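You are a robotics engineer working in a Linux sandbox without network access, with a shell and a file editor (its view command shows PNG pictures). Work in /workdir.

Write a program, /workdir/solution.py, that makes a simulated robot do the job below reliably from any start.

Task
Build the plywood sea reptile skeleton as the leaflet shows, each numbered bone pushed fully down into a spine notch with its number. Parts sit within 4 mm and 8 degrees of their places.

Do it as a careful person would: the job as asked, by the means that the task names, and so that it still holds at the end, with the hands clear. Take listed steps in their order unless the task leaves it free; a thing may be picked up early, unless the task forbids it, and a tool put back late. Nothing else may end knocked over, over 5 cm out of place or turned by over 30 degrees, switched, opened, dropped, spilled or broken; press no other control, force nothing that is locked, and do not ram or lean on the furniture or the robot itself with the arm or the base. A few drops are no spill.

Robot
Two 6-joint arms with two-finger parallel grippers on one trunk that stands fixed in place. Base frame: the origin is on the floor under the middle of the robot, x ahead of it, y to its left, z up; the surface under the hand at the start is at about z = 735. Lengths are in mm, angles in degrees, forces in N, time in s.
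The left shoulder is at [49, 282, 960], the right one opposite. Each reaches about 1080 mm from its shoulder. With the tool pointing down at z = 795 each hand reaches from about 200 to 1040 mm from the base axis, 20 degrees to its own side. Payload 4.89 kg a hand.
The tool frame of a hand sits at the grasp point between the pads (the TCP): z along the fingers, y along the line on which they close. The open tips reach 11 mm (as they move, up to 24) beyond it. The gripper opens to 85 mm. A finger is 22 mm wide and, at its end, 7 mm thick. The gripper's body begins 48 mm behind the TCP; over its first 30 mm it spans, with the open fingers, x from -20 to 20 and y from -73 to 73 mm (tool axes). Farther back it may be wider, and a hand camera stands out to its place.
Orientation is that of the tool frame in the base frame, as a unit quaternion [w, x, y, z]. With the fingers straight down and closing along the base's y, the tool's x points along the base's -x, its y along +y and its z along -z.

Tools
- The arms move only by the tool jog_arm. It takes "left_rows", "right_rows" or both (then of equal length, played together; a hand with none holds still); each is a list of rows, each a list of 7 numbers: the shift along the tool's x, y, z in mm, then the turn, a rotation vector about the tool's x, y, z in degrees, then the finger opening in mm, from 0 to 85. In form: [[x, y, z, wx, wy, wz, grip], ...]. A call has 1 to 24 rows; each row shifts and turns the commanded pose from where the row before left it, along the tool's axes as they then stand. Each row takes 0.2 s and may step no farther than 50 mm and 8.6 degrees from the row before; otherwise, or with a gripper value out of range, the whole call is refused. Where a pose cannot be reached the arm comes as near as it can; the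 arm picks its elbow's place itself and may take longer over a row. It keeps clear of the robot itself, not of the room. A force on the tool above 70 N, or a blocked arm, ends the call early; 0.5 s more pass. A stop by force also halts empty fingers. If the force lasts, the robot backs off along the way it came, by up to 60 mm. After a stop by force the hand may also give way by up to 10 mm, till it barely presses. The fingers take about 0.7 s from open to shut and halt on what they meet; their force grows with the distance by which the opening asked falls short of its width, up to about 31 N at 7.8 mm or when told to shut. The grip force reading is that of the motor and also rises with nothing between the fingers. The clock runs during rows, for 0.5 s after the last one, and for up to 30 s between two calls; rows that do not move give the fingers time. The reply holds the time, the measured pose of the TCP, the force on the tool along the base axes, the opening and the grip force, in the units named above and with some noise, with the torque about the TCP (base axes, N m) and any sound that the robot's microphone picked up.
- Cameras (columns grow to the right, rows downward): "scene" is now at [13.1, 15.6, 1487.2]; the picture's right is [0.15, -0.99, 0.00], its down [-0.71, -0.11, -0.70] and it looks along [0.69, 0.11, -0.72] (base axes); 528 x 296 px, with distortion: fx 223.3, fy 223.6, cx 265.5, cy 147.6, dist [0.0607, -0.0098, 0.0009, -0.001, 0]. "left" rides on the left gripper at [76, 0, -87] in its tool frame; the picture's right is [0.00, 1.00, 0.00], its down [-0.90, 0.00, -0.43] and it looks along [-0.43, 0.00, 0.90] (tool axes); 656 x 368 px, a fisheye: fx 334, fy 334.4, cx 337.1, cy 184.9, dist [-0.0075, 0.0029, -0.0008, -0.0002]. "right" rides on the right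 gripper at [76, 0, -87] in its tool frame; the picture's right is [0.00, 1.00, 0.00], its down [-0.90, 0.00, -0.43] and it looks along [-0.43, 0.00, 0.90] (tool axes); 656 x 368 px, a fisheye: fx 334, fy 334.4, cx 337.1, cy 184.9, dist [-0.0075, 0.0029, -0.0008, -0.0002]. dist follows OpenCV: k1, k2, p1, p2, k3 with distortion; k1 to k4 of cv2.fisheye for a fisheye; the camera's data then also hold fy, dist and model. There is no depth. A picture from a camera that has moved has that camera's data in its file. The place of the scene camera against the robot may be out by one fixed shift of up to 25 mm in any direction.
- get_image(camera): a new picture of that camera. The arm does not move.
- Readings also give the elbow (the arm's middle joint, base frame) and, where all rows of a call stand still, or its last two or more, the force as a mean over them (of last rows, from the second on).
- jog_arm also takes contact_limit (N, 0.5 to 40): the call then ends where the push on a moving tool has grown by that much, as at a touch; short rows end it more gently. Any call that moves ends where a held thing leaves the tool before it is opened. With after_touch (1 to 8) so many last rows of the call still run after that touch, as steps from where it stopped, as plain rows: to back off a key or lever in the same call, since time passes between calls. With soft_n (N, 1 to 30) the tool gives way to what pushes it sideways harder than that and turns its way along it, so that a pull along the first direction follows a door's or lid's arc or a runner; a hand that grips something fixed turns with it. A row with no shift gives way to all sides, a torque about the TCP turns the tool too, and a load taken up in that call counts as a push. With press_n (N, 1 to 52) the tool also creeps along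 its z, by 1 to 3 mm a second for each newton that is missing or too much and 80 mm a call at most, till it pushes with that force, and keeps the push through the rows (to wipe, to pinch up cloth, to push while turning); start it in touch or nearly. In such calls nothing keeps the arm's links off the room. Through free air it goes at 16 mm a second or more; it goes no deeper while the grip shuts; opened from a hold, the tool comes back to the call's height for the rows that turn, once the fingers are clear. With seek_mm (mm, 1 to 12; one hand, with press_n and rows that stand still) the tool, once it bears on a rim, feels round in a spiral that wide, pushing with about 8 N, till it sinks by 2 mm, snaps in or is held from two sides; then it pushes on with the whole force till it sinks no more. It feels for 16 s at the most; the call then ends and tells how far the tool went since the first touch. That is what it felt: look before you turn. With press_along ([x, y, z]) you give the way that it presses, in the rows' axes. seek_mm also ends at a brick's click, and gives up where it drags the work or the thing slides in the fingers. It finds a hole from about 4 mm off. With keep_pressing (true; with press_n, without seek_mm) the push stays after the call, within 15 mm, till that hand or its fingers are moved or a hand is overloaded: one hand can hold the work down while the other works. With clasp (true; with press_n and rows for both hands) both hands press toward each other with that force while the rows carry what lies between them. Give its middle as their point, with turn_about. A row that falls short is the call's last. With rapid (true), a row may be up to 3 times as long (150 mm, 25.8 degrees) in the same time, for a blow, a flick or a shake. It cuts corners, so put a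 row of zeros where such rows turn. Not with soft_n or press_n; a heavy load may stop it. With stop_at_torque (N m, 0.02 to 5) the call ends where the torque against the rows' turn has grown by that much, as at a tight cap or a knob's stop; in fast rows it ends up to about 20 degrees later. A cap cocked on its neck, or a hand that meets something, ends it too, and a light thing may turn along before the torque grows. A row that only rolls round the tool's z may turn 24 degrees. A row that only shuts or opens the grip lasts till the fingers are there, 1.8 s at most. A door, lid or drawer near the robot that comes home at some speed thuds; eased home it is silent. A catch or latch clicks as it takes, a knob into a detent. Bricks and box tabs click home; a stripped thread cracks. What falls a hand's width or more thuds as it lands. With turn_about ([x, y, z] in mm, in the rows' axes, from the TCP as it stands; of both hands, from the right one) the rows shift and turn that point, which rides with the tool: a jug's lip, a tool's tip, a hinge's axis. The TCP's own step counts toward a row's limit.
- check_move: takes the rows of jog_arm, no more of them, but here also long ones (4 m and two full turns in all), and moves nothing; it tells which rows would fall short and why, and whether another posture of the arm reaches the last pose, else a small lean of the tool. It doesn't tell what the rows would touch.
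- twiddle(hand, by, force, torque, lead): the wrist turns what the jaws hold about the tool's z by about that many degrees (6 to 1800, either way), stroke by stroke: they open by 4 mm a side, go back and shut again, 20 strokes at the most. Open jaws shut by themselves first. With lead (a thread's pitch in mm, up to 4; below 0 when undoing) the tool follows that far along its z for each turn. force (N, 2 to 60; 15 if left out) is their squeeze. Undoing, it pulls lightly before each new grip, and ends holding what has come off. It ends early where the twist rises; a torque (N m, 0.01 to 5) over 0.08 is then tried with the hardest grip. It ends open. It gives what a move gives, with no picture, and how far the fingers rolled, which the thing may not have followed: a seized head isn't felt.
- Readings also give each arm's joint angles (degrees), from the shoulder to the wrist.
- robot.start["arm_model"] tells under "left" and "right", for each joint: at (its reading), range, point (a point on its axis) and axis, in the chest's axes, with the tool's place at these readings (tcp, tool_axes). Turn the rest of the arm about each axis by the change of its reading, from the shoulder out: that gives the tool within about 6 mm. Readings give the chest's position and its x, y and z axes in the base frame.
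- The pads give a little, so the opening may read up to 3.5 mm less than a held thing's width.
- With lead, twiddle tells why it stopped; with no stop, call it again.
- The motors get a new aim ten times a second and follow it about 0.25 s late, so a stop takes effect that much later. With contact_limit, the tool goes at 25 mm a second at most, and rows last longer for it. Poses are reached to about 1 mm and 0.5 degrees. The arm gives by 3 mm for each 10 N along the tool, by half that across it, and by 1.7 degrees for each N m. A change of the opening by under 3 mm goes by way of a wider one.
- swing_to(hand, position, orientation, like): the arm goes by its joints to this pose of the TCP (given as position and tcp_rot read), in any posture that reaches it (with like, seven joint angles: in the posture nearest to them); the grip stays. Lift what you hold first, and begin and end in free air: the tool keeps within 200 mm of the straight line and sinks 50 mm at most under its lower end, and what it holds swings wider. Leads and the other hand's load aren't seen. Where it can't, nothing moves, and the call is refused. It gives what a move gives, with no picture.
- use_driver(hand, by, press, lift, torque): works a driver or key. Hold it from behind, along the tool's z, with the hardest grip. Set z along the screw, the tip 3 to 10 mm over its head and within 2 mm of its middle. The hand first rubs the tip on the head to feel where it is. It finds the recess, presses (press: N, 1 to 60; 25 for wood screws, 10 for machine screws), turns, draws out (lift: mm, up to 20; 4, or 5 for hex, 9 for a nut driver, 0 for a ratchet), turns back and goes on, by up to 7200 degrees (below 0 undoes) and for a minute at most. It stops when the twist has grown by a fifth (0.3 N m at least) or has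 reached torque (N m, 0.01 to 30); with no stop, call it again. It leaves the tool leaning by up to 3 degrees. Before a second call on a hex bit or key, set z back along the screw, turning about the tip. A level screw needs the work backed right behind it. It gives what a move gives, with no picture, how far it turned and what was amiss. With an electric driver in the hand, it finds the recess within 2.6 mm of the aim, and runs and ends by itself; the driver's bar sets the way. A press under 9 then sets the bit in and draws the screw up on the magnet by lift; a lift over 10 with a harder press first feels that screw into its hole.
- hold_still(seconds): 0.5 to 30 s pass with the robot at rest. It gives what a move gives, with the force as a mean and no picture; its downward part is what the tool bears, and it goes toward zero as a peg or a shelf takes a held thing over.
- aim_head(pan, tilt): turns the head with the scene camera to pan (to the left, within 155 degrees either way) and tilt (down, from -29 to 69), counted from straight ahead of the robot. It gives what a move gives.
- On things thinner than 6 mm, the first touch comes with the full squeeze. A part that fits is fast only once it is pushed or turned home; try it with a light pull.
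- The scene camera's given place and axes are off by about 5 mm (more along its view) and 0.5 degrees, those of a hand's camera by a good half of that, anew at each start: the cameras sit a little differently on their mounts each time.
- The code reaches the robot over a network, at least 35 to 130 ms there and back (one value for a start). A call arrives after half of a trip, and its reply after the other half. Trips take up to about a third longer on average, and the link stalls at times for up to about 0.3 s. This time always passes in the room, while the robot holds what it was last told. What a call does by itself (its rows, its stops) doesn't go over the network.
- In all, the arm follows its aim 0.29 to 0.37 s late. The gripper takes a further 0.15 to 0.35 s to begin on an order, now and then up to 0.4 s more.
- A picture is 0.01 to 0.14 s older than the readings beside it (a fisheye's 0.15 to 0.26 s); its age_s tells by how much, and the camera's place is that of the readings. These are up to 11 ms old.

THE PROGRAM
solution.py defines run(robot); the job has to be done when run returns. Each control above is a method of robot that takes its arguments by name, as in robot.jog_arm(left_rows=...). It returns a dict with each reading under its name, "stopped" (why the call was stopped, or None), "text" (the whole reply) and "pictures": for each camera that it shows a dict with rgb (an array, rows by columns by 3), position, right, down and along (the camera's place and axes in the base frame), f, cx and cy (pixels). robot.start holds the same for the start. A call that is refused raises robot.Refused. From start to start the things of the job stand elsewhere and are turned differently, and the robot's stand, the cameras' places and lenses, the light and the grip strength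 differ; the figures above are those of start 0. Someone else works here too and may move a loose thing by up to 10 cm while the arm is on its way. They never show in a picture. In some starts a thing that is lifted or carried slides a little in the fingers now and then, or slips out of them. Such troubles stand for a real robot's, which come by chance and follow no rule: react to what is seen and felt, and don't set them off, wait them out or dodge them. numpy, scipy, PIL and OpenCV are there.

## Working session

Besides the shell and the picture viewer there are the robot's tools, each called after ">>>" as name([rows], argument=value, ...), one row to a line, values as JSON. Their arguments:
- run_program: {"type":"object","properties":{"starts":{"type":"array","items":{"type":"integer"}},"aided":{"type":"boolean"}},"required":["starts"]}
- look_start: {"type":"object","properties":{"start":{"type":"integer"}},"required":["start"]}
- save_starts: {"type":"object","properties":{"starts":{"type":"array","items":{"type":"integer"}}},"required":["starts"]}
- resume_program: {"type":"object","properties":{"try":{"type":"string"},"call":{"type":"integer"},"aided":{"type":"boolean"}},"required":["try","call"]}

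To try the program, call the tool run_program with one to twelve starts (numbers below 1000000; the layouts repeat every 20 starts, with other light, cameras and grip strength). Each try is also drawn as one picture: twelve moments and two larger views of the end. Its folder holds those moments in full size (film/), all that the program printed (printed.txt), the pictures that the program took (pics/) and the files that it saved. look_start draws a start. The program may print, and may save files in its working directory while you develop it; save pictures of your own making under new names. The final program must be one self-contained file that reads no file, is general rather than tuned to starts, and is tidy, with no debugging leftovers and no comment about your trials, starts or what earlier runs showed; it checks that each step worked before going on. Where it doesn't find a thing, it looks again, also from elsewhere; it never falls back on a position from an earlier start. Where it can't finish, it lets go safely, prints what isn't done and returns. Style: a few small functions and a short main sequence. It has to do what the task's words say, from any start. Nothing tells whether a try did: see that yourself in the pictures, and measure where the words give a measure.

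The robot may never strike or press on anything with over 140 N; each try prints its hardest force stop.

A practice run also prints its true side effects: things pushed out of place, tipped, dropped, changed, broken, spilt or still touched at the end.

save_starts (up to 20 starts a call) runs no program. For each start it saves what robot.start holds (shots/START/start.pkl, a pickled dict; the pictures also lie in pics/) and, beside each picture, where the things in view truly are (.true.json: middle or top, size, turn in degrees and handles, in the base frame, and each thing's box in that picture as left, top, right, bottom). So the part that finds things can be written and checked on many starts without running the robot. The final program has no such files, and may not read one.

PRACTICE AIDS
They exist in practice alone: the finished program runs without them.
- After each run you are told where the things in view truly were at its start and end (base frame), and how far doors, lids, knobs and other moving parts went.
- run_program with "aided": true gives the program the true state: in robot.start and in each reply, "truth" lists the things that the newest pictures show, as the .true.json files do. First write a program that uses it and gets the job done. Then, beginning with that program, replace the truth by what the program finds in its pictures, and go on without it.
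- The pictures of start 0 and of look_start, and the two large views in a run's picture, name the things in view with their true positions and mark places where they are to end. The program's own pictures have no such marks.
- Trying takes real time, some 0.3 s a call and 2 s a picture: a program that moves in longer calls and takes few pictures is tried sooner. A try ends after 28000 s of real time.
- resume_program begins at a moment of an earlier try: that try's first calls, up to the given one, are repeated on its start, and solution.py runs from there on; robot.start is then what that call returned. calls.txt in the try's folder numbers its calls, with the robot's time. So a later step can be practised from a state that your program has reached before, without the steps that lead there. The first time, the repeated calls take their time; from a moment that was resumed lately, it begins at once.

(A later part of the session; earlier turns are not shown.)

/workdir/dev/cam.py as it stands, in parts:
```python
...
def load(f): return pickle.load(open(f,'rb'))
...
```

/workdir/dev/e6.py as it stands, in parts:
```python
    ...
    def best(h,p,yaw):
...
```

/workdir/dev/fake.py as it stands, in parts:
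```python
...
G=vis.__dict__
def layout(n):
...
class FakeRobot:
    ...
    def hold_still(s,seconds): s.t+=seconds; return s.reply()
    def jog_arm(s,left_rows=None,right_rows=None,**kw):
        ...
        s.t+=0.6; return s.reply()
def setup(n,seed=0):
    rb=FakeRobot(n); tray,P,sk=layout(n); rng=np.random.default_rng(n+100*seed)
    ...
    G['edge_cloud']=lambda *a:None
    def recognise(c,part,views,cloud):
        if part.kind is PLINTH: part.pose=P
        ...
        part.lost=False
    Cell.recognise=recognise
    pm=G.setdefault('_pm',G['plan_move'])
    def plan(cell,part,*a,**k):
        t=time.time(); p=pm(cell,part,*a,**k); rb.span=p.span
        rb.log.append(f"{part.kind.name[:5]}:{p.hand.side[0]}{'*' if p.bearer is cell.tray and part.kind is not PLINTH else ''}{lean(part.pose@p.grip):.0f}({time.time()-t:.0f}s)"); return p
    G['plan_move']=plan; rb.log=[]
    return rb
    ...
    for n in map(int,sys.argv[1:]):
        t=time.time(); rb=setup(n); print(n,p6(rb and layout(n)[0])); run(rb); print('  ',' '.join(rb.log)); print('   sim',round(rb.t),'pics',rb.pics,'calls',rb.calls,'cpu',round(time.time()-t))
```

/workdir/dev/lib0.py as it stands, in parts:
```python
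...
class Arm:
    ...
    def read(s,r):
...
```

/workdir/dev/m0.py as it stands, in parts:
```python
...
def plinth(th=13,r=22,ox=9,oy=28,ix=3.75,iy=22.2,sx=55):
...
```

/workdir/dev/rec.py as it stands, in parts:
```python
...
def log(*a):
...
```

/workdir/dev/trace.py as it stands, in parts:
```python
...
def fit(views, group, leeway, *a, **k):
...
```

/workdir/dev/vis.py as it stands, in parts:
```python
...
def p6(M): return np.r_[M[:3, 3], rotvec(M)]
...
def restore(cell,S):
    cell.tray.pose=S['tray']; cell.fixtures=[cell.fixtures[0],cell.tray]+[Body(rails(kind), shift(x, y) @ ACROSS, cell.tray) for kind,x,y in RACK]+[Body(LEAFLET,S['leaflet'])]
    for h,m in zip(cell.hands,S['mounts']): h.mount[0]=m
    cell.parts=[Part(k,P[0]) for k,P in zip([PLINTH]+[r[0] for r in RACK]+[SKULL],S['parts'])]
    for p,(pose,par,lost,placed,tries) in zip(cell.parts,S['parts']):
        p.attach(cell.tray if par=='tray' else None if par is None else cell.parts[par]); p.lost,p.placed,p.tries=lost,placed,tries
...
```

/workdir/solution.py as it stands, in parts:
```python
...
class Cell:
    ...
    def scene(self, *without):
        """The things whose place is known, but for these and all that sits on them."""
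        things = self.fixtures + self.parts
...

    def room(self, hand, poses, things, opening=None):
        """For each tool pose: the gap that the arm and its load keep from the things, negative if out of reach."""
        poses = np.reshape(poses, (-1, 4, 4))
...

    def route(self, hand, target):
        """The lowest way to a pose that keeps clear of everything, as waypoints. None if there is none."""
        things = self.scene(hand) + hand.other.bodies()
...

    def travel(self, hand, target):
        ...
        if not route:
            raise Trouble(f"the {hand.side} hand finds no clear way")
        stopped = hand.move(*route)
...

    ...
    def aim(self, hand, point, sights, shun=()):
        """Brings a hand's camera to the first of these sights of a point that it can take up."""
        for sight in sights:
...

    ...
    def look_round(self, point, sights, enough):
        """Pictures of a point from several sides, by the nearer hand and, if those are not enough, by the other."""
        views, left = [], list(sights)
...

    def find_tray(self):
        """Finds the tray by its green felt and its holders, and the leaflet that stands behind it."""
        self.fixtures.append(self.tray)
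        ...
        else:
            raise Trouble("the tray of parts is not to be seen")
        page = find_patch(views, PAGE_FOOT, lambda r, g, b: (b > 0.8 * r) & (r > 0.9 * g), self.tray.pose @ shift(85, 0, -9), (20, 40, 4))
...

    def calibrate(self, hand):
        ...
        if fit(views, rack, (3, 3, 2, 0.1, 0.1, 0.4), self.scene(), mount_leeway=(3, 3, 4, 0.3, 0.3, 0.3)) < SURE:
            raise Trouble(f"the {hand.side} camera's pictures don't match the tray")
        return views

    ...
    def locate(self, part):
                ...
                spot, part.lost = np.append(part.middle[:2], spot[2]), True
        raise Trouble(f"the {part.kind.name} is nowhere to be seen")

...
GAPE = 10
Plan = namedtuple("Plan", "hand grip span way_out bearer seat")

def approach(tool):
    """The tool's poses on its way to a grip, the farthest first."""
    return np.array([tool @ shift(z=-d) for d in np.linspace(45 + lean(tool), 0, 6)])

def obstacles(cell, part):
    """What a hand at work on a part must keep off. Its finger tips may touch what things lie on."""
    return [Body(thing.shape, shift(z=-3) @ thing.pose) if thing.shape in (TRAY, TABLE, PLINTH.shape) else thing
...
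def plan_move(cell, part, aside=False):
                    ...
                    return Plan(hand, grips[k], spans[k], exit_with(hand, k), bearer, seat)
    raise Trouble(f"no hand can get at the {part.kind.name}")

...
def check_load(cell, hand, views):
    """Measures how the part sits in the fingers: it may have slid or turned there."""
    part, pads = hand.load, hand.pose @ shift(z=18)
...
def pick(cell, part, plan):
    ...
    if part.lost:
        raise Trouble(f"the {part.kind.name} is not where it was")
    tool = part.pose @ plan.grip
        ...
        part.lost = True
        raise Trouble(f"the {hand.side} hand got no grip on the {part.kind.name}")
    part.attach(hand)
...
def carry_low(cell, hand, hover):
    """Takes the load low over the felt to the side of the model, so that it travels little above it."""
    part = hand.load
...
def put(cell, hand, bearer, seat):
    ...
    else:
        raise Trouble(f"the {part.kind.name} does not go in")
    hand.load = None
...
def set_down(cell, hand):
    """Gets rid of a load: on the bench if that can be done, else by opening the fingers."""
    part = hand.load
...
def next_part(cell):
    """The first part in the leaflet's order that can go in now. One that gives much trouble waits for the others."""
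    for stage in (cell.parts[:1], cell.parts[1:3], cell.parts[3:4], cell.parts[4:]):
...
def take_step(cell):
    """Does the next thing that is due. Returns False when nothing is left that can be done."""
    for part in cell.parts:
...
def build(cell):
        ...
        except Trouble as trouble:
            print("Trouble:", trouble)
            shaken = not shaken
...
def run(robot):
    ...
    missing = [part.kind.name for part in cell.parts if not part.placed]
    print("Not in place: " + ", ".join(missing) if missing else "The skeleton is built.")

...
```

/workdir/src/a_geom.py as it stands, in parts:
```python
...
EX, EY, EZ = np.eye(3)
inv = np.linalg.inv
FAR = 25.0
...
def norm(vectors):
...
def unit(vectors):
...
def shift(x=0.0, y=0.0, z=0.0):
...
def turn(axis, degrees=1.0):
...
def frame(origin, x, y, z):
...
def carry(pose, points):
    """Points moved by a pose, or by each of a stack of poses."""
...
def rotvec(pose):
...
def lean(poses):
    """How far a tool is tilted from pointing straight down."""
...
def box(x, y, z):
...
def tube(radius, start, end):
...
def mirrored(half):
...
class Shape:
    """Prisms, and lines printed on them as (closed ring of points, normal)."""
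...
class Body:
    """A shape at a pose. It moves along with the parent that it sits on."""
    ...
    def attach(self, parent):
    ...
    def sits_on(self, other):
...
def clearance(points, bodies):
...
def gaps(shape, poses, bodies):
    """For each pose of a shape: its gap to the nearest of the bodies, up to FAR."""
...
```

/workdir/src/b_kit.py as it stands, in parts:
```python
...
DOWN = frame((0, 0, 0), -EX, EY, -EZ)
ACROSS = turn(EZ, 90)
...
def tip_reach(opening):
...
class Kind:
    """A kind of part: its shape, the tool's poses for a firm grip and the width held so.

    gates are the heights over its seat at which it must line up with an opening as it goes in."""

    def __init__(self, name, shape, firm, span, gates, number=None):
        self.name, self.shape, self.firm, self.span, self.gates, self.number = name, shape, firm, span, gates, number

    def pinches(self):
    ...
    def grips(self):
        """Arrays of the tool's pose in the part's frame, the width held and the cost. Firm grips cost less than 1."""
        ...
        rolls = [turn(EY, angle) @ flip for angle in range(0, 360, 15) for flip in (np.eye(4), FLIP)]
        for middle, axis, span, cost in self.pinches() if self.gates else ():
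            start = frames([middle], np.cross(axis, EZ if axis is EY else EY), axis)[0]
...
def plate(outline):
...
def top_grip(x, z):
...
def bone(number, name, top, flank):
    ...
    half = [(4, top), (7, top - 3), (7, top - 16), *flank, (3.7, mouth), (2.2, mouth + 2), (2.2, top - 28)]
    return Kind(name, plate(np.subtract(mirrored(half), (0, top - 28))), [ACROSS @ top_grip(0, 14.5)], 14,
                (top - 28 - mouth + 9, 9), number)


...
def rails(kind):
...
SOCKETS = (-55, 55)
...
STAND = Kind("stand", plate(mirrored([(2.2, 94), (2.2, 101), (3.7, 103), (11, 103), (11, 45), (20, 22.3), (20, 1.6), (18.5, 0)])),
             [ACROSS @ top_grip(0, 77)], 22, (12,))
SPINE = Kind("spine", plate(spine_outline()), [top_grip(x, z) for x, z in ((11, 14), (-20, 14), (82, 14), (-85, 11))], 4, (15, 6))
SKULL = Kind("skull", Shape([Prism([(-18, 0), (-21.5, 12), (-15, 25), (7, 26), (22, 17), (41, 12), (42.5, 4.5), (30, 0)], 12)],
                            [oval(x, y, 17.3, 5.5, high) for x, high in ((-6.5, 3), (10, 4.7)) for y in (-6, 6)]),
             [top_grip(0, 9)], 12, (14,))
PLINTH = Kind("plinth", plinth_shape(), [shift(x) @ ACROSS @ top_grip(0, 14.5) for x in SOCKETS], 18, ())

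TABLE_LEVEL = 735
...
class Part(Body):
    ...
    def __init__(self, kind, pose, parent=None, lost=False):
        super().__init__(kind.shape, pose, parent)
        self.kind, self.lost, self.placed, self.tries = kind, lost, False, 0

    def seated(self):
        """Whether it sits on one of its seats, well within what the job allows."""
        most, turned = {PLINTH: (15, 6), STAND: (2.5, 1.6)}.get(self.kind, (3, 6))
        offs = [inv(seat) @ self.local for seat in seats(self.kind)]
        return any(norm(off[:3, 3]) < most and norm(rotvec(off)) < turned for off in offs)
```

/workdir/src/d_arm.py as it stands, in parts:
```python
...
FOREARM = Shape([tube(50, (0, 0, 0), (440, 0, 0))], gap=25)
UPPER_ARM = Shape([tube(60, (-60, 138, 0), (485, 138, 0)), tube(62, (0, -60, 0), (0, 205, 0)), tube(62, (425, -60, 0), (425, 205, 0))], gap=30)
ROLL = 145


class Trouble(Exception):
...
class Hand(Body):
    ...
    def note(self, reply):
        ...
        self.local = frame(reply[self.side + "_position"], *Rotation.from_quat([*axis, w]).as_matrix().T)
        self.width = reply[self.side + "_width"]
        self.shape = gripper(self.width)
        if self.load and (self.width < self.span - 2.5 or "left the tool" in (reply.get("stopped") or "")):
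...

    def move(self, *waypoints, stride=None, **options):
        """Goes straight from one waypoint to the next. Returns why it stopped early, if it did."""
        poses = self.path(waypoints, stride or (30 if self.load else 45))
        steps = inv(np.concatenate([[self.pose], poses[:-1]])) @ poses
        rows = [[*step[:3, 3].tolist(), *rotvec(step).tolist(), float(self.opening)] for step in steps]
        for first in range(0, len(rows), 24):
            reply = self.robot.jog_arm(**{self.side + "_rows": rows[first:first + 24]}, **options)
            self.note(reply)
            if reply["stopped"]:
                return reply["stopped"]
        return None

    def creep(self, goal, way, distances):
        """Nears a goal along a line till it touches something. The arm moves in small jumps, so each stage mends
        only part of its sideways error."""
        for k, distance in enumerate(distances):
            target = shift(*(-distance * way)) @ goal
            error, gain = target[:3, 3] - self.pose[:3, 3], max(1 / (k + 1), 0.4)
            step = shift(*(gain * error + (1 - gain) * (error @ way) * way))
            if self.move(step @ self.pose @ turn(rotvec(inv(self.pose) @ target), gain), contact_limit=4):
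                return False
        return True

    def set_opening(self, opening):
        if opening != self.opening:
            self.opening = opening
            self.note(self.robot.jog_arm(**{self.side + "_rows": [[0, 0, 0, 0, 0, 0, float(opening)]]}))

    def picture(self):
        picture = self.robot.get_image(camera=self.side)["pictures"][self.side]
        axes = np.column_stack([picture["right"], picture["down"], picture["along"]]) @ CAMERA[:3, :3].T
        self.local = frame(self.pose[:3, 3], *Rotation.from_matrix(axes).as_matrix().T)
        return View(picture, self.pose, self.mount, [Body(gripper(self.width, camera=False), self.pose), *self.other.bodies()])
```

View /workdir/v/a.png

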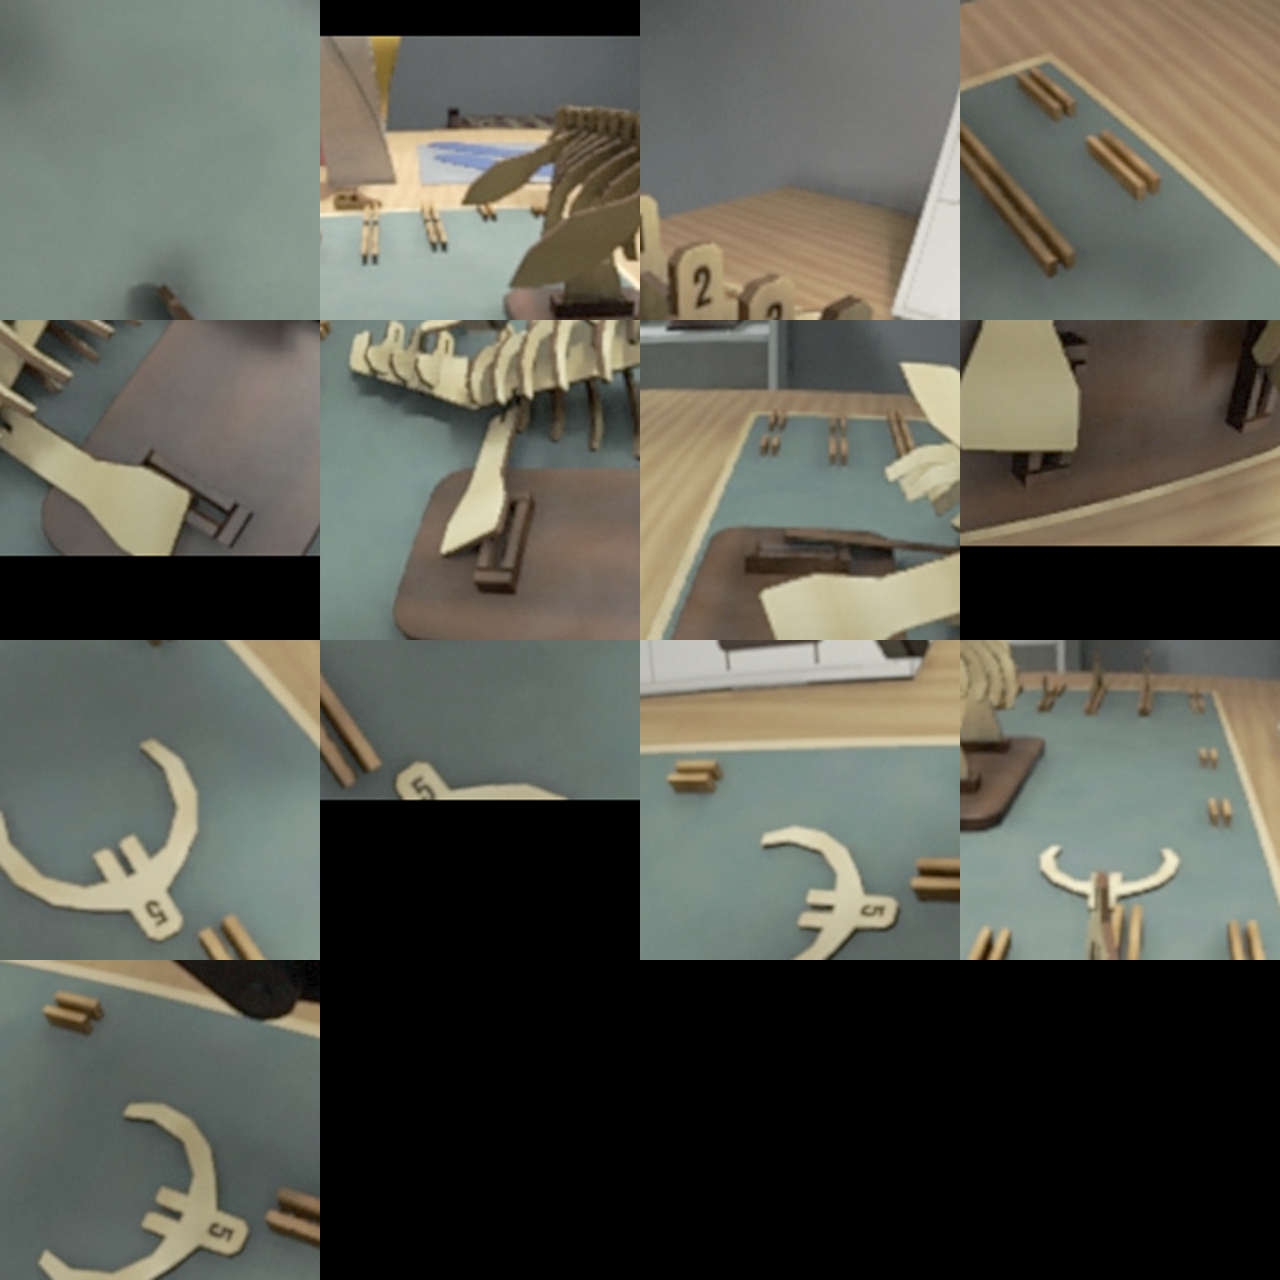

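```bash
cd /workdir; python3 - <<'E'
s=open('src/b_kit.py').read()
s=s.replace('''    gates are the heights over its seat at which it must line up with an opening as it goes in."""

    def __init__(self, name, shape, firm, span, gates, number=None):
        self.name, self.shape, self.firm, self.span, self.gates, self.number = name, shape, firm, span, gates, number
''','''    It goes in by stages, each from a height over its seat at which it must line up with an opening to a height at which it is inside.
    slack is how far it may sit off its seat, along and about its axes."""

    def __init__(self, name, shape, firm, span, stages, slack=(3, 3, 2.5, 6, 6, 7), number=None):
        self.name, self.shape, self.firm, self.span = name, shape, firm, span
        self.stages, self.slack, self.number = stages, slack, number
''')
s=s.replace("if self.gates else ()","if self.stages else ()")
s=s.replace('''    return Kind(name, plate(np.subtract(mirrored(half), (0, top - 28))), [ACROSS @ top_grip(0, 14.5)], 14,
                (top - 28 - mouth + 9, 9), number)
''','''    slot = top - 28 - mouth
    return Kind(name, plate(np.subtract(mirrored(half), (0, top - 28))), [ACROSS @ top_grip(0, 14.5)], 14,
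                [(slot + 9, slot + 2.5)], number=number)
''')
s=s.replace("[ACROSS @ top_grip(0, 77)], 22, (12,))","[ACROSS @ top_grip(0, 77)], 22, [(12, 0.5)], (2.5, 2.5, 3, 1.6, 2, 4))")
s=s.replace("((11, 14), (-20, 14), (82, 14), (-85, 11))], 4, (15, 6))","((11, 14), (-20, 14), (82, 14), (-85, 11))], 4,\n             [(15, 9), (6, 0.5)], (2.8, 3, 2.2, 5, 1.5, 3))")
s=s.replace("[top_grip(0, 9)], 12, (14,))","[top_grip(0, 9)], 12, [(14, 10)])")
s=s.replace("for x in SOCKETS], 18, ())","for x in SOCKETS], 18, [], (15, 15, 3, 2, 2, 6))")
a=s.index('        most, turned = ')
s=s[:a]+'''        offs = [inv(seat) @ self.local for seat in seats(self.kind)]
        return any((np.abs([*off[:3, 3], *rotvec(off)]) < self.kind.slack).all() for off in offs)
'''
open('src/b_kit.py','w').write(s)

s=open('src/d_arm.py').read()
s=s.replace("UPPER_ARM = Shape([tube(60, (-60, 138, 0), (485, 138, 0)), tube(62, (0, -60, 0), (0, 205, 0)), tube(62, (425, -60, 0), (425, 205, 0))], gap=30)",
 "UPPER_ARM = Shape([tube(74, (-70, 138, 0), (495, 138, 0))] + [tube(74, (x, -60, 0), (x, 215, 0)) for x in (0, 425)], gap=30)")
a=s.index("    def move("); b=s.index("    def picture")
s=s[:a]+'''    def move(self, *waypoints, stride=None, **options):
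        """Goes straight from one waypoint to the next. Tells whether it got to the last."""
        poses = self.path(waypoints, stride or (30 if self.load else 45))
        steps = inv(np.concatenate([[self.pose], poses[:-1]])) @ poses
        rows = [[*step[:3, 3].tolist(), *rotvec(step).tolist(), float(self.opening)] for step in steps]
        for first in range(0, len(rows), 24):
            reply = self.robot.jog_arm(**{self.side + "_rows": rows[first:first + 24]}, **options)
            self.note(reply)
            miss = inv(self.pose) @ poses[:first + 24][-1]
            if reply["stopped"] or norm(miss[:3, 3]) > 7 or norm(rotvec(miss)) > 4:
                return False
        return True

    def creep(self, goal, way, distances):
        """Nears a goal along a line, and stops if it touches something. Small sideways errors are mended only in part,
        since the arm moves in small jumps."""
        for distance in distances:
            error = goal[:3, 3] - distance * way - self.pose[:3, 3]
            ahead = (error @ way) * way
            step = ahead + (error - ahead) * np.clip(np.abs(error - ahead) / 2, 0.4, 1)
            turned = rotvec(inv(self.pose) @ goal)
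            if not self.move(shift(*step) @ self.pose @ turn(turned, np.clip(norm(turned), 0.5, 1)), contact_limit=4):
                return False
        return True

    def line_up(self, goal, way, distance):
        """Gets exactly onto the line to a goal, at this distance from it."""
        for _ in range(6):
            error = goal[:3, 3] - distance * way - self.pose[:3, 3]
            if norm(np.cross(error, way)) < 0.6 and abs(error @ way) < 1 or not self.creep(goal, way, [distance]):
                return

    def set_opening(self, opening):
        for _ in range(2 * (opening != self.opening)):
            self.opening = opening
            reply = self.robot.jog_arm(**{self.side + "_rows": [[0, 0, 0, 0, 0, 0, float(opening)]]})
            self.note(reply)
            if not reply["stopped"]:
                return

    def let_go(self):
        """Opens the fingers and draws them back."""
        self.load = None
        self.set_opening(self.span + GAPE)
        self.move(self.pose @ shift(z=-20), stride=10)
        self.move(self.pose @ shift(z=-25 - lean(self.pose) / 2))

'''+s[b:]
s=s.replace("ROLL = 145\n","ROLL = 145\nGAPE = 10\n")
s=s.replace('''        self.width = reply[self.side + "_width"]
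''','''        self.width, self.time = reply[self.side + "_width"], reply["time"]
''')
open('src/d_arm.py','w').write(s)
E
cat > src/e_cell.py <<'E'


# ---------------------------------------------------------------- the work cell: moving about and keeping track of things

SURVEY = [  # for the left hand: the place on the tray, and the heading, tilt and distance of the look at it
    (-130, 340, 0, 15, 300), (70, 350, 0, 20, 320), (50, 380, -35, 35, 300), (-70, 340, 0, 45, 280), (60, 330, 45, 35, 300),
    (-130, 340, 60, 35, 280), (-130, 250, -90, 25, 280), (-100, 100, -45, 40, 280), (-100, 100, 0, 0, 280),
    (-330, 100, -90, 20, 300), (-360, 280, 0, -5, 300), (-330, 150, 50, 25, 300)]
RING = [(0, 5, 250), (-60, 25, 250), (-120, 25, 250), (-95, 50, 270), (-45, 55, 270), (0, 35, 250), (0, 60, 290), (45, 55, 270),
        (95, 50, 270), (120, 25, 250), (60, 25, 250)]
FRONT = [(-75, 55, 290), (-40, 55, 290), (0, 50, 290), (0, 15, 290), (40, 55, 290), (75, 55, 290)]
SEEN = 0.4


class Cell:
    def __init__(self, robot):
        self.robot, self.hands = robot, (Hand(robot, "left"), Hand(robot, "right"))
        self.hands[0].other, self.hands[1].other = self.hands[::-1]
        self.tray = Body(TRAY, shift(800, 0, TABLE_LEVEL + 9))
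        self.fixtures = [Body(TABLE, np.eye(4), self.tray), self.tray]
        self.fixtures += [Body(rails(kind), shift(x, y) @ ACROSS, self.tray) for kind, x, y in RACK]
        self.plinth, self.skull = (Part(kind, self.tray.pose @ shift(-250), lost=True) for kind in (PLINTH, SKULL))
        racked = [Part(kind, shift(x, y, -kind.shape.low[2]) @ ACROSS, self.tray) for kind, x, y in RACK]
        self.parts, self.spine = [self.plinth, *racked, self.skull], racked[2]

    def scene(self, *without):
        """The things whose place is known, but for these and all that sits on them."""
        things = self.fixtures + self.parts
        without += tuple(thing for thing in things if thing.lost)
        return [thing for thing in things if not any(thing.sits_on(other) for other in without)]

    def stack(self, bearer):
        """A thing, and after it all that sits on it."""
        return [bearer] + [thing for thing in self.scene() if thing.sits_on(bearer) and thing is not bearer and thing.shape is not TABLE]

    def room(self, hand, poses, things, opening=None):
        """For each tool pose: the gap that the arm and its load keep from the things, negative if out of reach."""
        poses = np.reshape(poses, (-1, 4, 4))
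        limbs, roll = hand.limbs(poses)
        least, within = np.full(len(poses), -FAR), roll < ROLL
        moving = [(gripper(opening) if opening else hand.shape, poses), *limbs]
        moving += [(hand.load.shape, poses @ hand.load.local)] if hand.load else []
        least[within] = np.min([gaps(shape, stack[within], things) for shape, stack in moving], axis=0)
        return least

    def route(self, hand, target):
        """The lowest way to a pose that keeps clear of everything, as waypoints. None if there is none."""
        things = self.scene(hand) + hand.other.bodies()
        at_start, at_end = self.room(hand, [hand.pose, target], things)
        heights = np.arange(max(hand.pose[2, 3], target[2, 3]), 1170, 25)
        routes = [[target]] + [[hand.raised(hand.pose, z), hand.raised(target, z), target] for z in heights]
        for margin, route in product((13, 5), routes if at_end > 1 else ()):
            poses = hand.path(route, margin + 2)
            leaving, coming = (norm(poses[:, :3, 3] - end[:3, 3]) < 40 for end in (hand.pose, target))
            needed = np.minimum(np.where(leaving, min(at_start - 1, margin), margin), np.where(coming, at_end - 1, margin))
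            if all((self.room(hand, poses[k::4], things) >= needed[k::4]).all() for k in range(min(4, len(poses)))):
                return route
        return None

    def reach(self, hand, target):
        route = self.route(hand, target)
        return bool(route) and hand.move(*route)

    def travel(self, hand, target, then=()):
        """Goes to a pose. The other arm makes way if it must, also for the poses that come then."""
        crowded = self.room(hand, [target, *then], hand.other.bodies()).min() < 20
        if crowded or not self.reach(hand, target):
            self.park(hand.other)
            if not self.reach(hand, target):
                raise Trouble(f"the {hand.side} hand finds no clear way")

    def park(self, hand):
        target = shift(400, hand.sign * 520, 1080) @ DOWN
        if norm(hand.pose[:3, 3] - target[:3, 3]) > 10 and not hand.load:
            self.reach(hand, target)

    def aim(self, hand, point, sights, shun=()):
        """Brings a hand's camera to the first of these sights of a point that it can take up."""
        for sight in sights:
            pose = sight_pose(point, *sight)
            if self.room(hand, pose, self.scene() + hand.other.bodies() + list(shun), 85)[0] > 20 and self.reach(hand, pose):
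                hand.set_opening(85)
                return True
        return False

    def look(self, *hands):
        reply = self.robot.hold_still(seconds=0.5)
        for hand in self.hands:
            hand.note(reply)
        return [hand.picture() for hand in hands]

    def look_round(self, point, sights, enough):
        """Pictures of a point from several sides, by the nearer hand and, if those are not enough, by the other."""
        views, left = [], list(sights)
        for hand in sorted(self.hands, key=lambda hand: norm(hand.shoulder - point)):
            if len(views) < enough:
                self.park(hand.other)
                for sight in list(left):
                    if self.aim(hand, point, [sight, (*sight[:2], sight[2] + 70)]):
                        views += self.look(hand)
                        left.remove(sight)
        return views

    def look_over(self, hand):
        """Pictures of the hand's half of the table."""
        views = []
        self.park(hand.other)
        for x, y, yaw, tilt, distance in SURVEY:
            sights = [(hand.sign * yaw, tilt + more, distance + farther) for farther in (0, 90) for more in (0, 15, 30)]
            if self.aim(hand, carry(self.tray.pose, (x, hand.sign * y, 0)), sights):
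                views += self.look(hand)
        return views

    def find_tray(self):
        """Finds the tray by its green felt and its holders, and the leaflet that stands behind it."""
        views = []
        for x, y in ((640, 230), (560, 330), (720, 180)):
            for hand in self.hands:
                self.travel(hand, sight_pose((x, hand.sign * y, TABLE_LEVEL), 0, 12, 470))
                views += self.look(hand)
            self.tray.pose = find_patch(views, FELT, lambda r, g, b: (g > 1.04 * r) & (b < 1.2 * g), self.tray.pose, (90, 90, 6))
            if fit(views, self.stack(self.tray), (8, 8, 3, 0.1, 0.1, 1)) > SEEN:
                guess = self.tray.pose @ shift(85, 0, -9)
                page = find_patch(views, PAGE_FOOT, lambda r, g, b: (b > 0.8 * r) & (r > 0.9 * g), guess, (20, 40, 4))
                self.fixtures.append(Body(LEAFLET, page))
                return views
        raise Trouble("the tray of parts is not to be seen")

    def survey(self):
        """Finds everything that the job needs, and learns from the tray how each camera sits on its mount."""
        views = self.find_tray()
        for hand in self.hands:
            own = self.look_over(hand)
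            if fit(own, self.stack(self.tray), (3, 3, 2, 0.1, 0.1, 0.4), self.scene(), mount_leeway=(3, 3, 4, 0.3, 0.3, 0.3)) < SURE:
                raise Trouble(f"the {hand.side} camera's pictures don't match the tray")
            views += own
        self.recognise(views, carry(self.tray.pose, (-155, 0, 0)), (385, 580), 30)

    def recognise(self, views, spot, reach, top):
        """Seeks the lost parts about a spot. Each gets the pose that matches the pictures best."""
        cloud = edge_cloud(views, self.scene(), spot - (*reach, 8), spot + (*reach, top))
        for part in sorted((part for part in self.parts if part.lost), key=lambda part: -part.shape.radius):
            scene, rated = self.scene(), []
            cloud = cloud[clearance(cloud[:, :3], scene) > 1.5]
            for pose in islice(likely_poses(part.shape, cloud, scene), 6) if len(cloud) > 15 else ():
                trial = Body(part.shape, pose)
                rated.append((fit(views, [trial], (1.5, 1.5, 1.5, 3, 3, 3), scene), trial.pose))
            share, pose = max(rated, key=lambda pair: pair[0], default=(0, None))
            if share > SEEN:
                part.pose, part.lost = pose, share < SURE

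    def search_near(self, part):
        spot = np.append(part.middle[:2], self.tray.pose[2, 3])
        views = self.look_round(spot + 10 * EZ, RING, 7)
        for other in self.parts:
            if not other.lost and not other.placed and norm(other.middle - spot) < 130:
                other.lost = not self.measure(other, views)
        over_model = self.spine.placed and norm((spot - self.spine.middle)[:2]) < 260
        self.recognise(views, spot, np.full(2, 110 + part.shape.radius), 200 if over_model else 100)

    def search_table(self, _):
        views = [view for hand in self.hands for view in self.look_over(hand)]
        self.recognise(views, carry(self.tray.pose, (-155, 0, 0)), (385, 580), 50)

    def locate(self, part):
        """Looks for a lost part where it is likeliest, then all over the table, then closely at the best guess."""
        for search in (self.search_near, self.search_table, self.search_near):
            search(part)
            if not part.lost:
                return
        raise Trouble(f"the {part.kind.name} is nowhere to be seen")

    def measure(self, part, views, leeway=(1.5, 1.5, 2.5, 2, 2, 2)):
        """Measures a part anew, together with all that sits on it. Tells whether it was seen."""
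        before = part.pose
        seen = fit(views, self.stack(part), leeway, self.scene()) > SEEN
        if not seen:
            part.pose = before
        return seen

    def inspect(self):
        """Looks the model over from several sides. What is off its seat, and bears nothing, counts as not placed."""
        views = self.look_round(carry(self.plinth.pose, (0, 0, 90)), FRONT, 5)
        for part in self.parts:
            if part.placed and not self.plinth.lost:
                part.lost = not self.measure(part, views)
                bears = len(self.stack(part)) > 1 or part.kind is STAND and self.spine.placed
                if part.lost and part is not self.plinth or not (part.lost or bears or part.seated()):
                    for other in [other for other in self.parts if other.sits_on(part)]:
                        other.placed, other.lost = False, part.lost
                        other.attach(None)
E
cat > src/f_task.py <<'E'


# ---------------------------------------------------------------- planning a part's move

Hold = namedtuple("Hold", "hand grip span")
Place = namedtuple("Place", "bearer seat stages")
UPRIGHT, FLAT = [np.eye(4)], [shift(z=5) @ turn(EX, 90), shift(z=5) @ turn(EX, -90)]


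def approach(tool):
    """The tool's poses on its way to a grip, the farthest first."""
    return np.array([tool @ shift(z=-d) for d in np.linspace(45 + lean(tool) / 2, 0, 6)])


def obstacles(cell, part):
    """What a hand at work on a part must keep off. Its finger tips may touch what things lie on."""
    return [Body(thing.shape, shift(z=-3) @ thing.pose) if thing.shape in (TRAY, TABLE, PLINTH.shape) else thing
            for thing in cell.scene(part)]


def can_grip(cell, part, hold):
    tool, things = part.pose @ hold.grip, obstacles(cell, part)
    return (gaps(gripper(hold.span + 1), tool, [part])[0] > -0.7 and gaps(gripper(hold.span + GAPE), approach(tool), [part]).min() > 1.5
            and all(cell.room(hold.hand, pose, things, hold.span + GAPE)[0] > 1.5 for pose in approach(tool)[::-1]))


def way_out(cell, part, hold):
    """The shift that gets a part free when it is held so. None if there is none."""
    tool, back = part.pose @ hold.grip, unit((part.middle - cell.plinth.middle) * (1, 1, 0))
    ways = (EZ, part.pose[:3, 2], unit(0.3 * EZ - tool[:3, 2] * (1, 1, 0)), unit(0.3 * EZ + back), unit(EZ + back))
    for way in ways if can_grip(cell, part, hold) else ():
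        steps = np.array([shift(*(d * way)) for d in range(0, 140, 4)])
        free = gaps(part.shape, steps @ part.pose, cell.scene(part))
        steps = steps[:(free > 15).argmax() + 1]
        if (free.max() > 15 and free[:len(steps)].min() > min(free[0], 0) - 1.2
                and cell.room(hold.hand, steps @ tool, obstacles(cell, part), hold.span).min() > 1):
            return steps[-1]
    return None


def holds(cell, part):
    """The hands and grips that may serve to pick a part up, each with its cost, the best first."""
    (grips, spans, costs), found = part.kind.grips, []
    tools = part.pose @ grips
    tips = np.stack([tools[:, :3, 3] + x * tools[:, :3, 0] + s * (spans[:, None] / 2 + 9) * tools[:, :3, 1]
                     + tip_reach(spans)[:, None] * tools[:, :3, 2] for x in (-11, 11) for s in (-1, 1)], 1)
    clear = (lean(tools) < 63) & (clearance(tips, obstacles(cell, part)).min(1) > 1)
    chance = np.random.default_rng(part.tries).uniform(0, 0.3 * part.tries, len(grips))
    for hand in cell.hands:
        roll = hand.roll(tools)
        rank = costs + chance + roll / 200 + (lean(tools) / 50) ** 2 + (lean(grips) / 70) ** 2 + norm(part.middle - hand.shoulder) / 400
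        found += [(rank[k], costs[k], Hold(hand, grips[k], spans[k])) for k in np.flatnonzero(clear & (roll < ROLL))]
    return [entry[1:] for entry in sorted(found, key=lambda entry: entry[0])]


def free_seats(cell, part):
    """The places in the model that are still free for a part."""
    bearer = cell.tray if part is cell.plinth else cell.plinth if part.kind in (STAND, SPINE) else cell.spine
    taken = [other.local[:3, 3] for other in cell.parts if other.placed and other.parent is bearer and other is not part]
    free = [seat for seat in seats(part.kind) if all(norm(seat[:3, 3] - there) > 10 for there in taken)]
    return Place(bearer, np.array(free), part.kind.stages)


def bench(cell, part, attitudes):
    """The free places on the felt behind the plinth where a part can be set down in one of these attitudes."""
    places = np.array([shift(-75, y, attitude[2, 3] - carry(attitude, part.shape.points)[:, 2].min()) @ turn(EZ, yaw) @ attitude
                       @ shift(*-part.shape.middle * (1, 0, attitude[2, 2] < 1))
                       for y in range(-195, 196, 65) for yaw in range(0, 360, 45) for attitude in attitudes])
    others = [thing for thing in cell.scene(part) if thing.shape not in (TRAY, TABLE)]
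    return Place(cell.tray, places[gaps(part.shape, cell.tray.pose @ places, others) >= FAR], [])


def handy_places(part, hold, places, most_lean, toward):
    """Of several places, those that the hand reaches when it holds the part so, the nearest to a point first."""
    poses = places.bearer.pose @ places.seat
    roll = np.maximum(hold.hand.roll(poses @ hold.grip), hold.hand.roll(shift(z=45) @ poses @ hold.grip))
    chance = np.random.default_rng(part.tries).uniform(0, 40 * (part.tries - 1), len(poses))
    order = np.argsort(roll + chance + norm(poses[:, :3, 3] - toward))
    fine = (roll < ROLL - 10) & (lean(poses @ hold.grip) < most_lean)
    return [places._replace(seat=seat) for seat in places.seat[order[fine[order]][:10]]]


def can_put(cell, part, hold, place):
    """Whether the hand has room to put a part in a place, to let it slide home and to leave."""
    pose, slide = place.bearer.pose @ place.seat, place.stages[-1][1] if place.stages else 0
    tool, sliding = shift(z=slide) @ pose @ hold.grip, [Body(part.shape, shift(z=z) @ pose) for z in np.linspace(0, slide, 4)]
    return (gaps(gripper(hold.span + GAPE), approach(tool), sliding).min() > 1.5 and all(
        cell.room(hold.hand, at, obstacles(cell, part), hold.span + GAPE)[0] > (3.5 if place.stages else 2)
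        for at in (*approach(tool)[::-1], shift(z=15) @ tool, shift(z=30) @ tool)))


def plan_move(cell, part, aside=False):
    """Plans a part's next move: to its seat if it can be held well for that, else onto the bench for a new grip."""
    home, upright, options = free_seats(cell, part), bench(cell, part, UPRIGHT), holds(cell, part)
    toward = cell.tray.pose[:3, 3] if aside else carry(home.bearer.pose, home.seat[0, :3, 3])
    choices = [(home, 1, 10), (upright, 9 if part is cell.skull else 1, 63), (home, 9, 63), (home, 9, 100), (bench(cell, part, FLAT), 9, 63)]
    exit_with = lru_cache(None)(lambda k: way_out(cell, part, options[k][1]))
    for places, most_cost, most_lean in choices:
        for k, (cost, hold) in enumerate(options if len(places.seat) and not (aside and places is home) else ()):
            for place in handy_places(part, hold, places, most_lean, toward) if cost < most_cost else ():
                if exit_with(k) is not None and can_put(cell, part, hold, place):
                    return hold, exit_with(k), place
    raise Trouble(f"no hand can get at the {part.kind.name}")


# ---------------------------------------------------------------- moving a part

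def grasp(cell, part, hold):
    """Looks at a part from close by, and closes the fingers on it."""
    hand = hold.hand
    hand.set_opening(hold.span + GAPE)
    cell.travel(hand, approach(part.pose @ hold.grip)[0], approach(part.pose @ hold.grip))
    if not cell.measure(part, cell.look(hand), (1, 1, 0.7, 1, 1, 1)):
        part.lost = True
        raise Trouble(f"the {part.kind.name} is not where it was")
    tool = part.pose @ hold.grip
    hand.move(tool @ shift(z=-30))
    hand.creep(tool, tool[:3, 2], (16, 7, 0))
    if norm(hand.pose[:3, 3] - tool[:3, 3]) < 6:
        hand.set_opening(0)
    hand.span = hold.span
    if hand.opening or abs(hand.width - hold.span) > 3:
        hand.let_go()
        part.lost = True
        raise Trouble(f"the {hand.side} hand got no grip on the {part.kind.name}")


def check_load(cell, hand, views):
    """Measures how the part sits in the fingers: it may have slid or turned there."""
    for leeway in ((1.5, 0.7, 3, 1, 3, 1), (4, 1, 5, 4, 10, 4)):
        if fit(views, [hand.load], leeway, cell.scene(), about=hand.pose @ shift(z=18)) > SEEN:
            return
        hand.load.local = inv(hand.grip)
    raise Trouble(f"the {hand.load.kind.name} sits askew in the fingers")


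def pick(cell, part, hold, lift):
    hand = hold.hand
    grasp(cell, part, hold)
    part.attach(hand)
    part.local = shift(y=-(part.local @ hold.grip)[1, 3]) @ part.local
    hand.load, hand.span, hand.grip, part.placed = part, hand.width, inv(part.local), False
    if not hand.move(lift @ hand.pose, stride=12):
        raise Trouble(f"the {part.kind.name} does not come free")
    check_load(cell, hand, cell.look(hand))


def carry_low(cell, hand, hover):
    """Takes the load low over the felt to the side of the model, so that it travels little above it."""
    part = hand.load
    low = shift(z=cell.tray.pose[2, 3] + 25 - carry(hover @ part.local, part.shape.points)[:, 2].min()) @ hover
    spots = [shift(*carry(turn(EZ, angle), (radius, 0, 0))) @ low for radius in (120, 160) for angle in range(0, 360, 30)]
    for spot in sorted(spots, key=lambda spot: norm(spot[:3, 3] - hand.pose[:3, 3]) + 2 * norm(spot[:3, 3] - low[:3, 3])):
        x, y, _ = carry(inv(cell.tray.pose) @ spot @ part.local, part.shape.middle)
        if -200 < x < 0 and abs(y) < 230 and cell.room(hand, [spot, spot + (hover - low)], cell.scene(hand)).min() > 20:
            return cell.travel(hand, spot)


def tool_at(hand, place, height=0.0):
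    """The tool's pose that holds the load so high over a place."""
    return place.bearer.pose @ shift(z=height) @ place.seat @ inv(hand.load.local)


def height_over(hand, place):
    return (inv(place.bearer.pose @ place.seat) @ hand.load.pose)[2, 3]


def take_bearings(cell, hand, place, watchers):
    """Measures the load and the part that it goes on, from both hands."""
    views = cell.look(*watchers)
    if place.stages and not cell.measure(place.bearer, views, (1.5, 1, 1.5, 0.7, 1, 0.5)):
        raise Trouble(f"the {place.bearer.kind.name} is not where it was")
    check_load(cell, hand, views)


def insert(cell, hand, place, watchers, aside):
    """Lets the load down through its openings, lining it up anew before each. Tells whether it went in."""
    for gate, inside in place.stages:
        goal, down = shift(*aside * place.bearer.pose[:3, 1]) @ tool_at(hand, place), -place.bearer.pose[:3, 2]
        hand.creep(goal, down, [gate + 3])
        hand.line_up(goal, down, gate + 2)
        for _ in range(2):
            if hand.creep(goal, down, np.linspace(height_over(hand, place), inside, 4)[1:]):
                break
        take_bearings(cell, hand, place, watchers)
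        if height_over(hand, place) > gate - 2:
            return False
    if hand.load.kind.number:
        hand.line_up(tool_at(hand, place), down, inside)
    return True


def put(cell, hand, place):
    """Carries the load to a place and lets it go there, while the other hand's camera watches from the side."""
    part, top = hand.load, place.stages[0][0] if place.stages else 0
    if top:
        carry_low(cell, hand, tool_at(hand, place, top + 12))
    sights = [(hand.sign * yaw, tilt, distance) for yaw in (20, 40, 0, 60, 85) for tilt in (58, 45) for distance in (280, 330)]
    shun = [body for height in (0, top + 12, top + 70) for body in hand.bodies(tool_at(hand, place, height))]
    shun += hand.bodies(approach(tool_at(hand, place))[0])
    point = carry(place.bearer.pose @ place.seat, part.shape.middle * (0, 0, not top))
    watchers = [hand, hand.other] if cell.aim(hand.other, point, sights, shun) else [hand]
    cell.travel(hand, tool_at(hand, place, top + 12))
    for aside in (0, 0, 0.4, -0.4, 0, 0.8, -0.8, 0.4, -0.4, 1.2, -1.2, 0)[:12 if part is cell.skull else 4]:
        take_bearings(cell, hand, place, watchers)
        if not top:
            hand.creep(tool_at(hand, place), -EZ, (5, 3, 1.5, 0, -1.5))
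        if not top or insert(cell, hand, place, watchers, aside):
            break
        hand.move(shift(z=top + 5 - height_over(hand, place)) @ hand.pose, stride=6)
    else:
        raise Trouble(f"the {part.kind.name} does not go in")
    hand.let_go()
    part.attach(place.bearer)
    part.local, part.placed = place.seat, bool(top) or part is cell.plinth
    views = cell.look(*watchers)
    if top:
        cell.measure(place.bearer, views, (1, 1, 1, 0.7, 0.7, 0.5))
    if not part.placed:
        part.lost = not cell.measure(part, views)
    elif not (cell.measure(part, views) and part.seated() and (not top or place.bearer.seated())):
        cell.inspect()
    elif part.parent is cell.spine:
        part.local = frame(place.seat[:3, 3], *part.local[:3, :3].T)


def move_part(cell, part, aside=False):
    part.tries += 1
    hold, lift, place = plan_move(cell, part, aside)
    pick(cell, part, hold, lift)
    put(cell, hold.hand, place)


def set_down(cell, hand):
    """Gets rid of a load: on the bench if that can be done, else by opening the fingers."""
    part = hand.load
    with suppress(Trouble):
        hold = Hold(hand, inv(part.local), hand.span)
        for attitudes in (FLAT, UPRIGHT):
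            for place in handy_places(part, hold, bench(cell, part, attitudes), 63, part.middle):
                if can_put(cell, part, hold, place):
                    return put(cell, hand, place)
    if hand.load:
        part.attach(None)
        part.lost = True
        hand.let_go()


def straighten(cell):
    """Rocks the spine lengthwise by one of its bones, till both stands are in its slots and upright."""
    cell.spine.tries += 1
    bones = sorted(cell.stack(cell.spine)[1:], key=lambda bone: abs(bone.local[0, 3]))
    bone, hold = next(((bone, hold) for bone in bones for cost, hold in holds(cell, bone) if cost < 1 and can_grip(cell, bone, hold)),
                      (None, None))
    if bone:
        grasp(cell, bone, hold)
        along = cell.plinth.pose[:3, 0]
        middle = shift(*-cell.spine.local[0, 3] * along) @ hold.hand.pose
        hold.hand.move(*[shift(*x * along) @ middle for x in (5, -5, 0)], stride=2.5)
        hold.hand.let_go()
    cell.inspect()


# ---------------------------------------------------------------- the job

MOST_TRIES = 9
MOST_SECONDS = 3600
BUILDING_SITE = Shape([box((-330, -120), (-240, 280), (-9, 60))], gap=30)


def next_part(cell):
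    """The first part in the leaflet's order that can go in now. One that gives much trouble waits for the others."""
    for stage in (cell.parts[:1], cell.parts[1:3], cell.parts[3:4], cell.parts[4:]):
        missing = [part for part in stage if not part.placed]
        if missing:
            return min((part for part in missing if part.tries < MOST_TRIES), key=lambda part: part.tries // 5, default=None)
    return None


def take_step(cell):
    """Does the next thing that is due. Returns False when nothing is left that can be done."""
    lost = [part for part in cell.parts if part.lost and part.searches < 2]
    part, skull = next_part(cell), cell.skull
    if lost:
        lost[0].searches += 1
        cell.locate(lost[0])
        lost[0].searches = 0
    elif cell.spine.placed and not cell.spine.seated() and cell.spine.tries < MOST_TRIES:
        straighten(cell)
    elif part is None:
        cell.inspect()
        return next_part(cell) is not None or cell.spine.placed and not cell.spine.seated() and cell.spine.tries < MOST_TRIES
    elif part.lost:
        part.tries, part.searches = part.tries + 5, 1
    elif part is not skull and not (skull.placed or skull.lost) and skull.tries < 3 and gaps(BUILDING_SITE, cell.tray.pose, [skull])[0] < 5:
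        move_part(cell, skull, aside=True)
    else:
        move_part(cell, part)
    return True


def recover(cell):
    """Frees the hands and lifts them clear. The model is looked over if a hand was near it."""
    near = any(norm((hand.pose[:3, 3] - cell.plinth.middle)[:2]) < 220 and not hand.opening for hand in cell.hands)
    for hand in cell.hands:
        if hand.load:
            set_down(cell, hand)
        if not hand.opening:
            cell.reach(hand, hand.raised(hand.pose, hand.pose[2, 3] + 70))
            hand.set_opening(85)
    if near and cell.plinth.placed:
        cell.inspect()


def build(cell):
    while cell.hands[0].time < MOST_SECONDS:
        try:
            if not take_step(cell):
                return
        except Trouble as trouble:
            print("Trouble:", trouble)
            recover(cell)


def run(robot):
    cell = Cell(robot)
    try:
        cell.survey()
        build(cell)
    except (Trouble, robot.Refused) as trouble:
        print("Trouble:", trouble)
    for hand in cell.hands:
        if hand.load:
            set_down(cell, hand)
        cell.park(hand)
    missing = [part.kind.name for part in cell.parts if not (part.placed and (part.kind in (PLINTH, STAND) or part.seated()))]
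    print("Not in place: " + ", ".join(missing) if missing else "The skeleton is built.")
E
sed -i 's/self.kind, self.lost, self.placed, self.tries = kind, lost, False, 0/self.kind, self.lost, self.placed, self.tries, self.searches = kind, lost, False, 0, 0/' src/b_kit.py
cd dev; python3 - <<'E'
s=open('fake.py').read()
a=s.index("    def recognise("); b=s.index("    Cell.recognise=")
s=s[:a]+'''    def recognise(c,*a):
        if c.plinth.lost: c.plinth.pose=P; c.plinth.lost=False
        part=c.skull
        if not part.tries:
            while 1:
                x,y=rng.uniform(-480,200),rng.uniform(-500,-80); on=-284<x<34 and y>-439
                part.pose=tray@shift(x,y,0 if on else -9)@turn(EZ,rng.uniform(0,360))@(np.eye(4) if rng.random()>side else shift(z=6)@turn(EX,90*rng.choice([-1,1])))
                if gaps(part.shape,part.pose,[t for t in c.scene() if t.shape not in (TRAY,TABLE)])[0]>15 and gaps(part.shape,part.pose,[c.tray])[0]>-1 and 300<part.pose[0,3]<950: break
            rb.log.append(f'[skull {p6(inv(tray)@part.pose).round()}]')
        for p in c.parts: p.lost=False
'''+s[b:]
s=s.replace("def setup(n,seed=0):","def setup(n,seed=0,side=0.25):")
a=s.index("        t=time.time(); p=pm("); b=s.index("    G['plan_move']=plan")
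s=s[:a]+'''        t=time.time(); h,lift,p=pm(cell,part,*a,**k); rb.span=h.span
        rb.log.append(f"{part.kind.name[:5]}:{h.hand.side[0]}{'*' if p.bearer is cell.tray and part.kind is not PLINTH else ''}"+(f"{lean(part.pose@h.grip):.0f}/{lean(p.seat@h.grip):.0f}w{h.span:.0f}" if lean(part.pose@h.grip)+lean(p.seat@h.grip)>8 else '')+(f"({time.time()-t:.0f}s)" if time.time()-t>4 else '')); return h,lift,p
    tb=G.setdefault('_tb',G['take_bearings'])
    def tb2(cell,hand,place,w):
        if len(w)<2 and place.stages and rb.log[-1][-1]!='!': rb.log[-1]+='!'
        return tb(cell,hand,place,w)
    G['take_bearings']=tb2
'''+s[b:]
s=s.replace("print(n,p6(rb and layout(n)[0])); run(rb); print('  ',' '.join(rb.log)); print('   sim',round(rb.t),'pics',rb.pics,'calls',rb.calls,'cpu',round(time.time()-t))",
"run(rb); print(n,' '.join(rb.log),'sim',round(rb.t),'pics',rb.pics,'calls',rb.calls,'cpu',round(time.time()-t))")
open('fake.py','w').write(s)
s=open('vis.py').read()
a=s.index("    cell.tray.pose=S['tray']"); b=s.index("    for p,(pose,par")
s=s[:a]+'''    cell.tray.pose=S['tray']; cell.fixtures=cell.fixtures[:2+len(RACK)]+[Body(LEAFLET,S['leaflet'])]
    for h,m in zip(cell.hands,S['mounts']): h.mount[0]=m
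    for p,P in zip(cell.parts,S['parts']): p.parent=None; p.local=P[0]
'''+s[b:]
open('vis.py','w').write(s)
E
T=280 ../py fake.py 3 6 1 8 9 2>&1 | cut -c1-420
```

```text
The skeleton is built.
3 [skull [-371. -191.   -9.    0.    0.   41.]] plint:l stand:l stand:l spine:r rib 5:r rib 5:r rib 6:r rib 3:r rib 3:l rib 4:r rib 4:r flipp:l flipp:l tail :r tail :l neck :r neck :l neck :l skull:r sim 652 pics 184 calls 531 cpu 27
Not in place: skull
6 [skull [-256. -214.    6.   85.   35.   35.]] skull:r* plint:l stand:l stand:l spine:r rib 5:r rib 5:r rib 6:r rib 3:r rib 3:l rib 4:r rib 4:r flipp:l flipp:l tail :r tail :l neck :r neck :l neck :l skull:l* skull:l* skull:l* skull:l*15/15w15 skull:l*15/15w15 skull:l* skull:l*15/15w15 skull:l*15/15w15 sim 835 pics 226 calls 714 cpu 46
The skeleton is built.
1 [skull [ 165. -369.   -9.    0.    0.  152.]] plint:l stand:l stand:l spine:l rib 5:r rib 5:r rib 6:r rib 3:r rib 3:l rib 4:r rib 4:r flipp:l flipp:l tail :r tail :l neck :r neck :l neck :l skull:r* skull:l sim 694 pics 190 calls 567 cpu 26
The skeleton is built.
8 [skull [-354. -419.   -9.    0.    0.  -67.]] plint:l stand:l stand:l spine:l rib 5:r rib 5:r rib 6:r rib 3:r rib 3:l rib 4:r rib 4:r flipp:l flipp:l tail :r* tail :l tail :l neck :r neck :l neck :l skull:r sim 659 pics 190 calls 551 cpu 25
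The skeleton is built.
9 [skull [ 144. -489.   -9.    0.    0.  157.]] plint:l stand:l stand:l spine:l rib 5:r rib 5:r rib 6:r rib 3:r rib 3:l rib 4:r rib 4:r flipp:l flipp:l tail :r tail :l neck :r neck :l neck :l skull:r* skull:l sim 691 pics 188 calls 566 cpu 25
```

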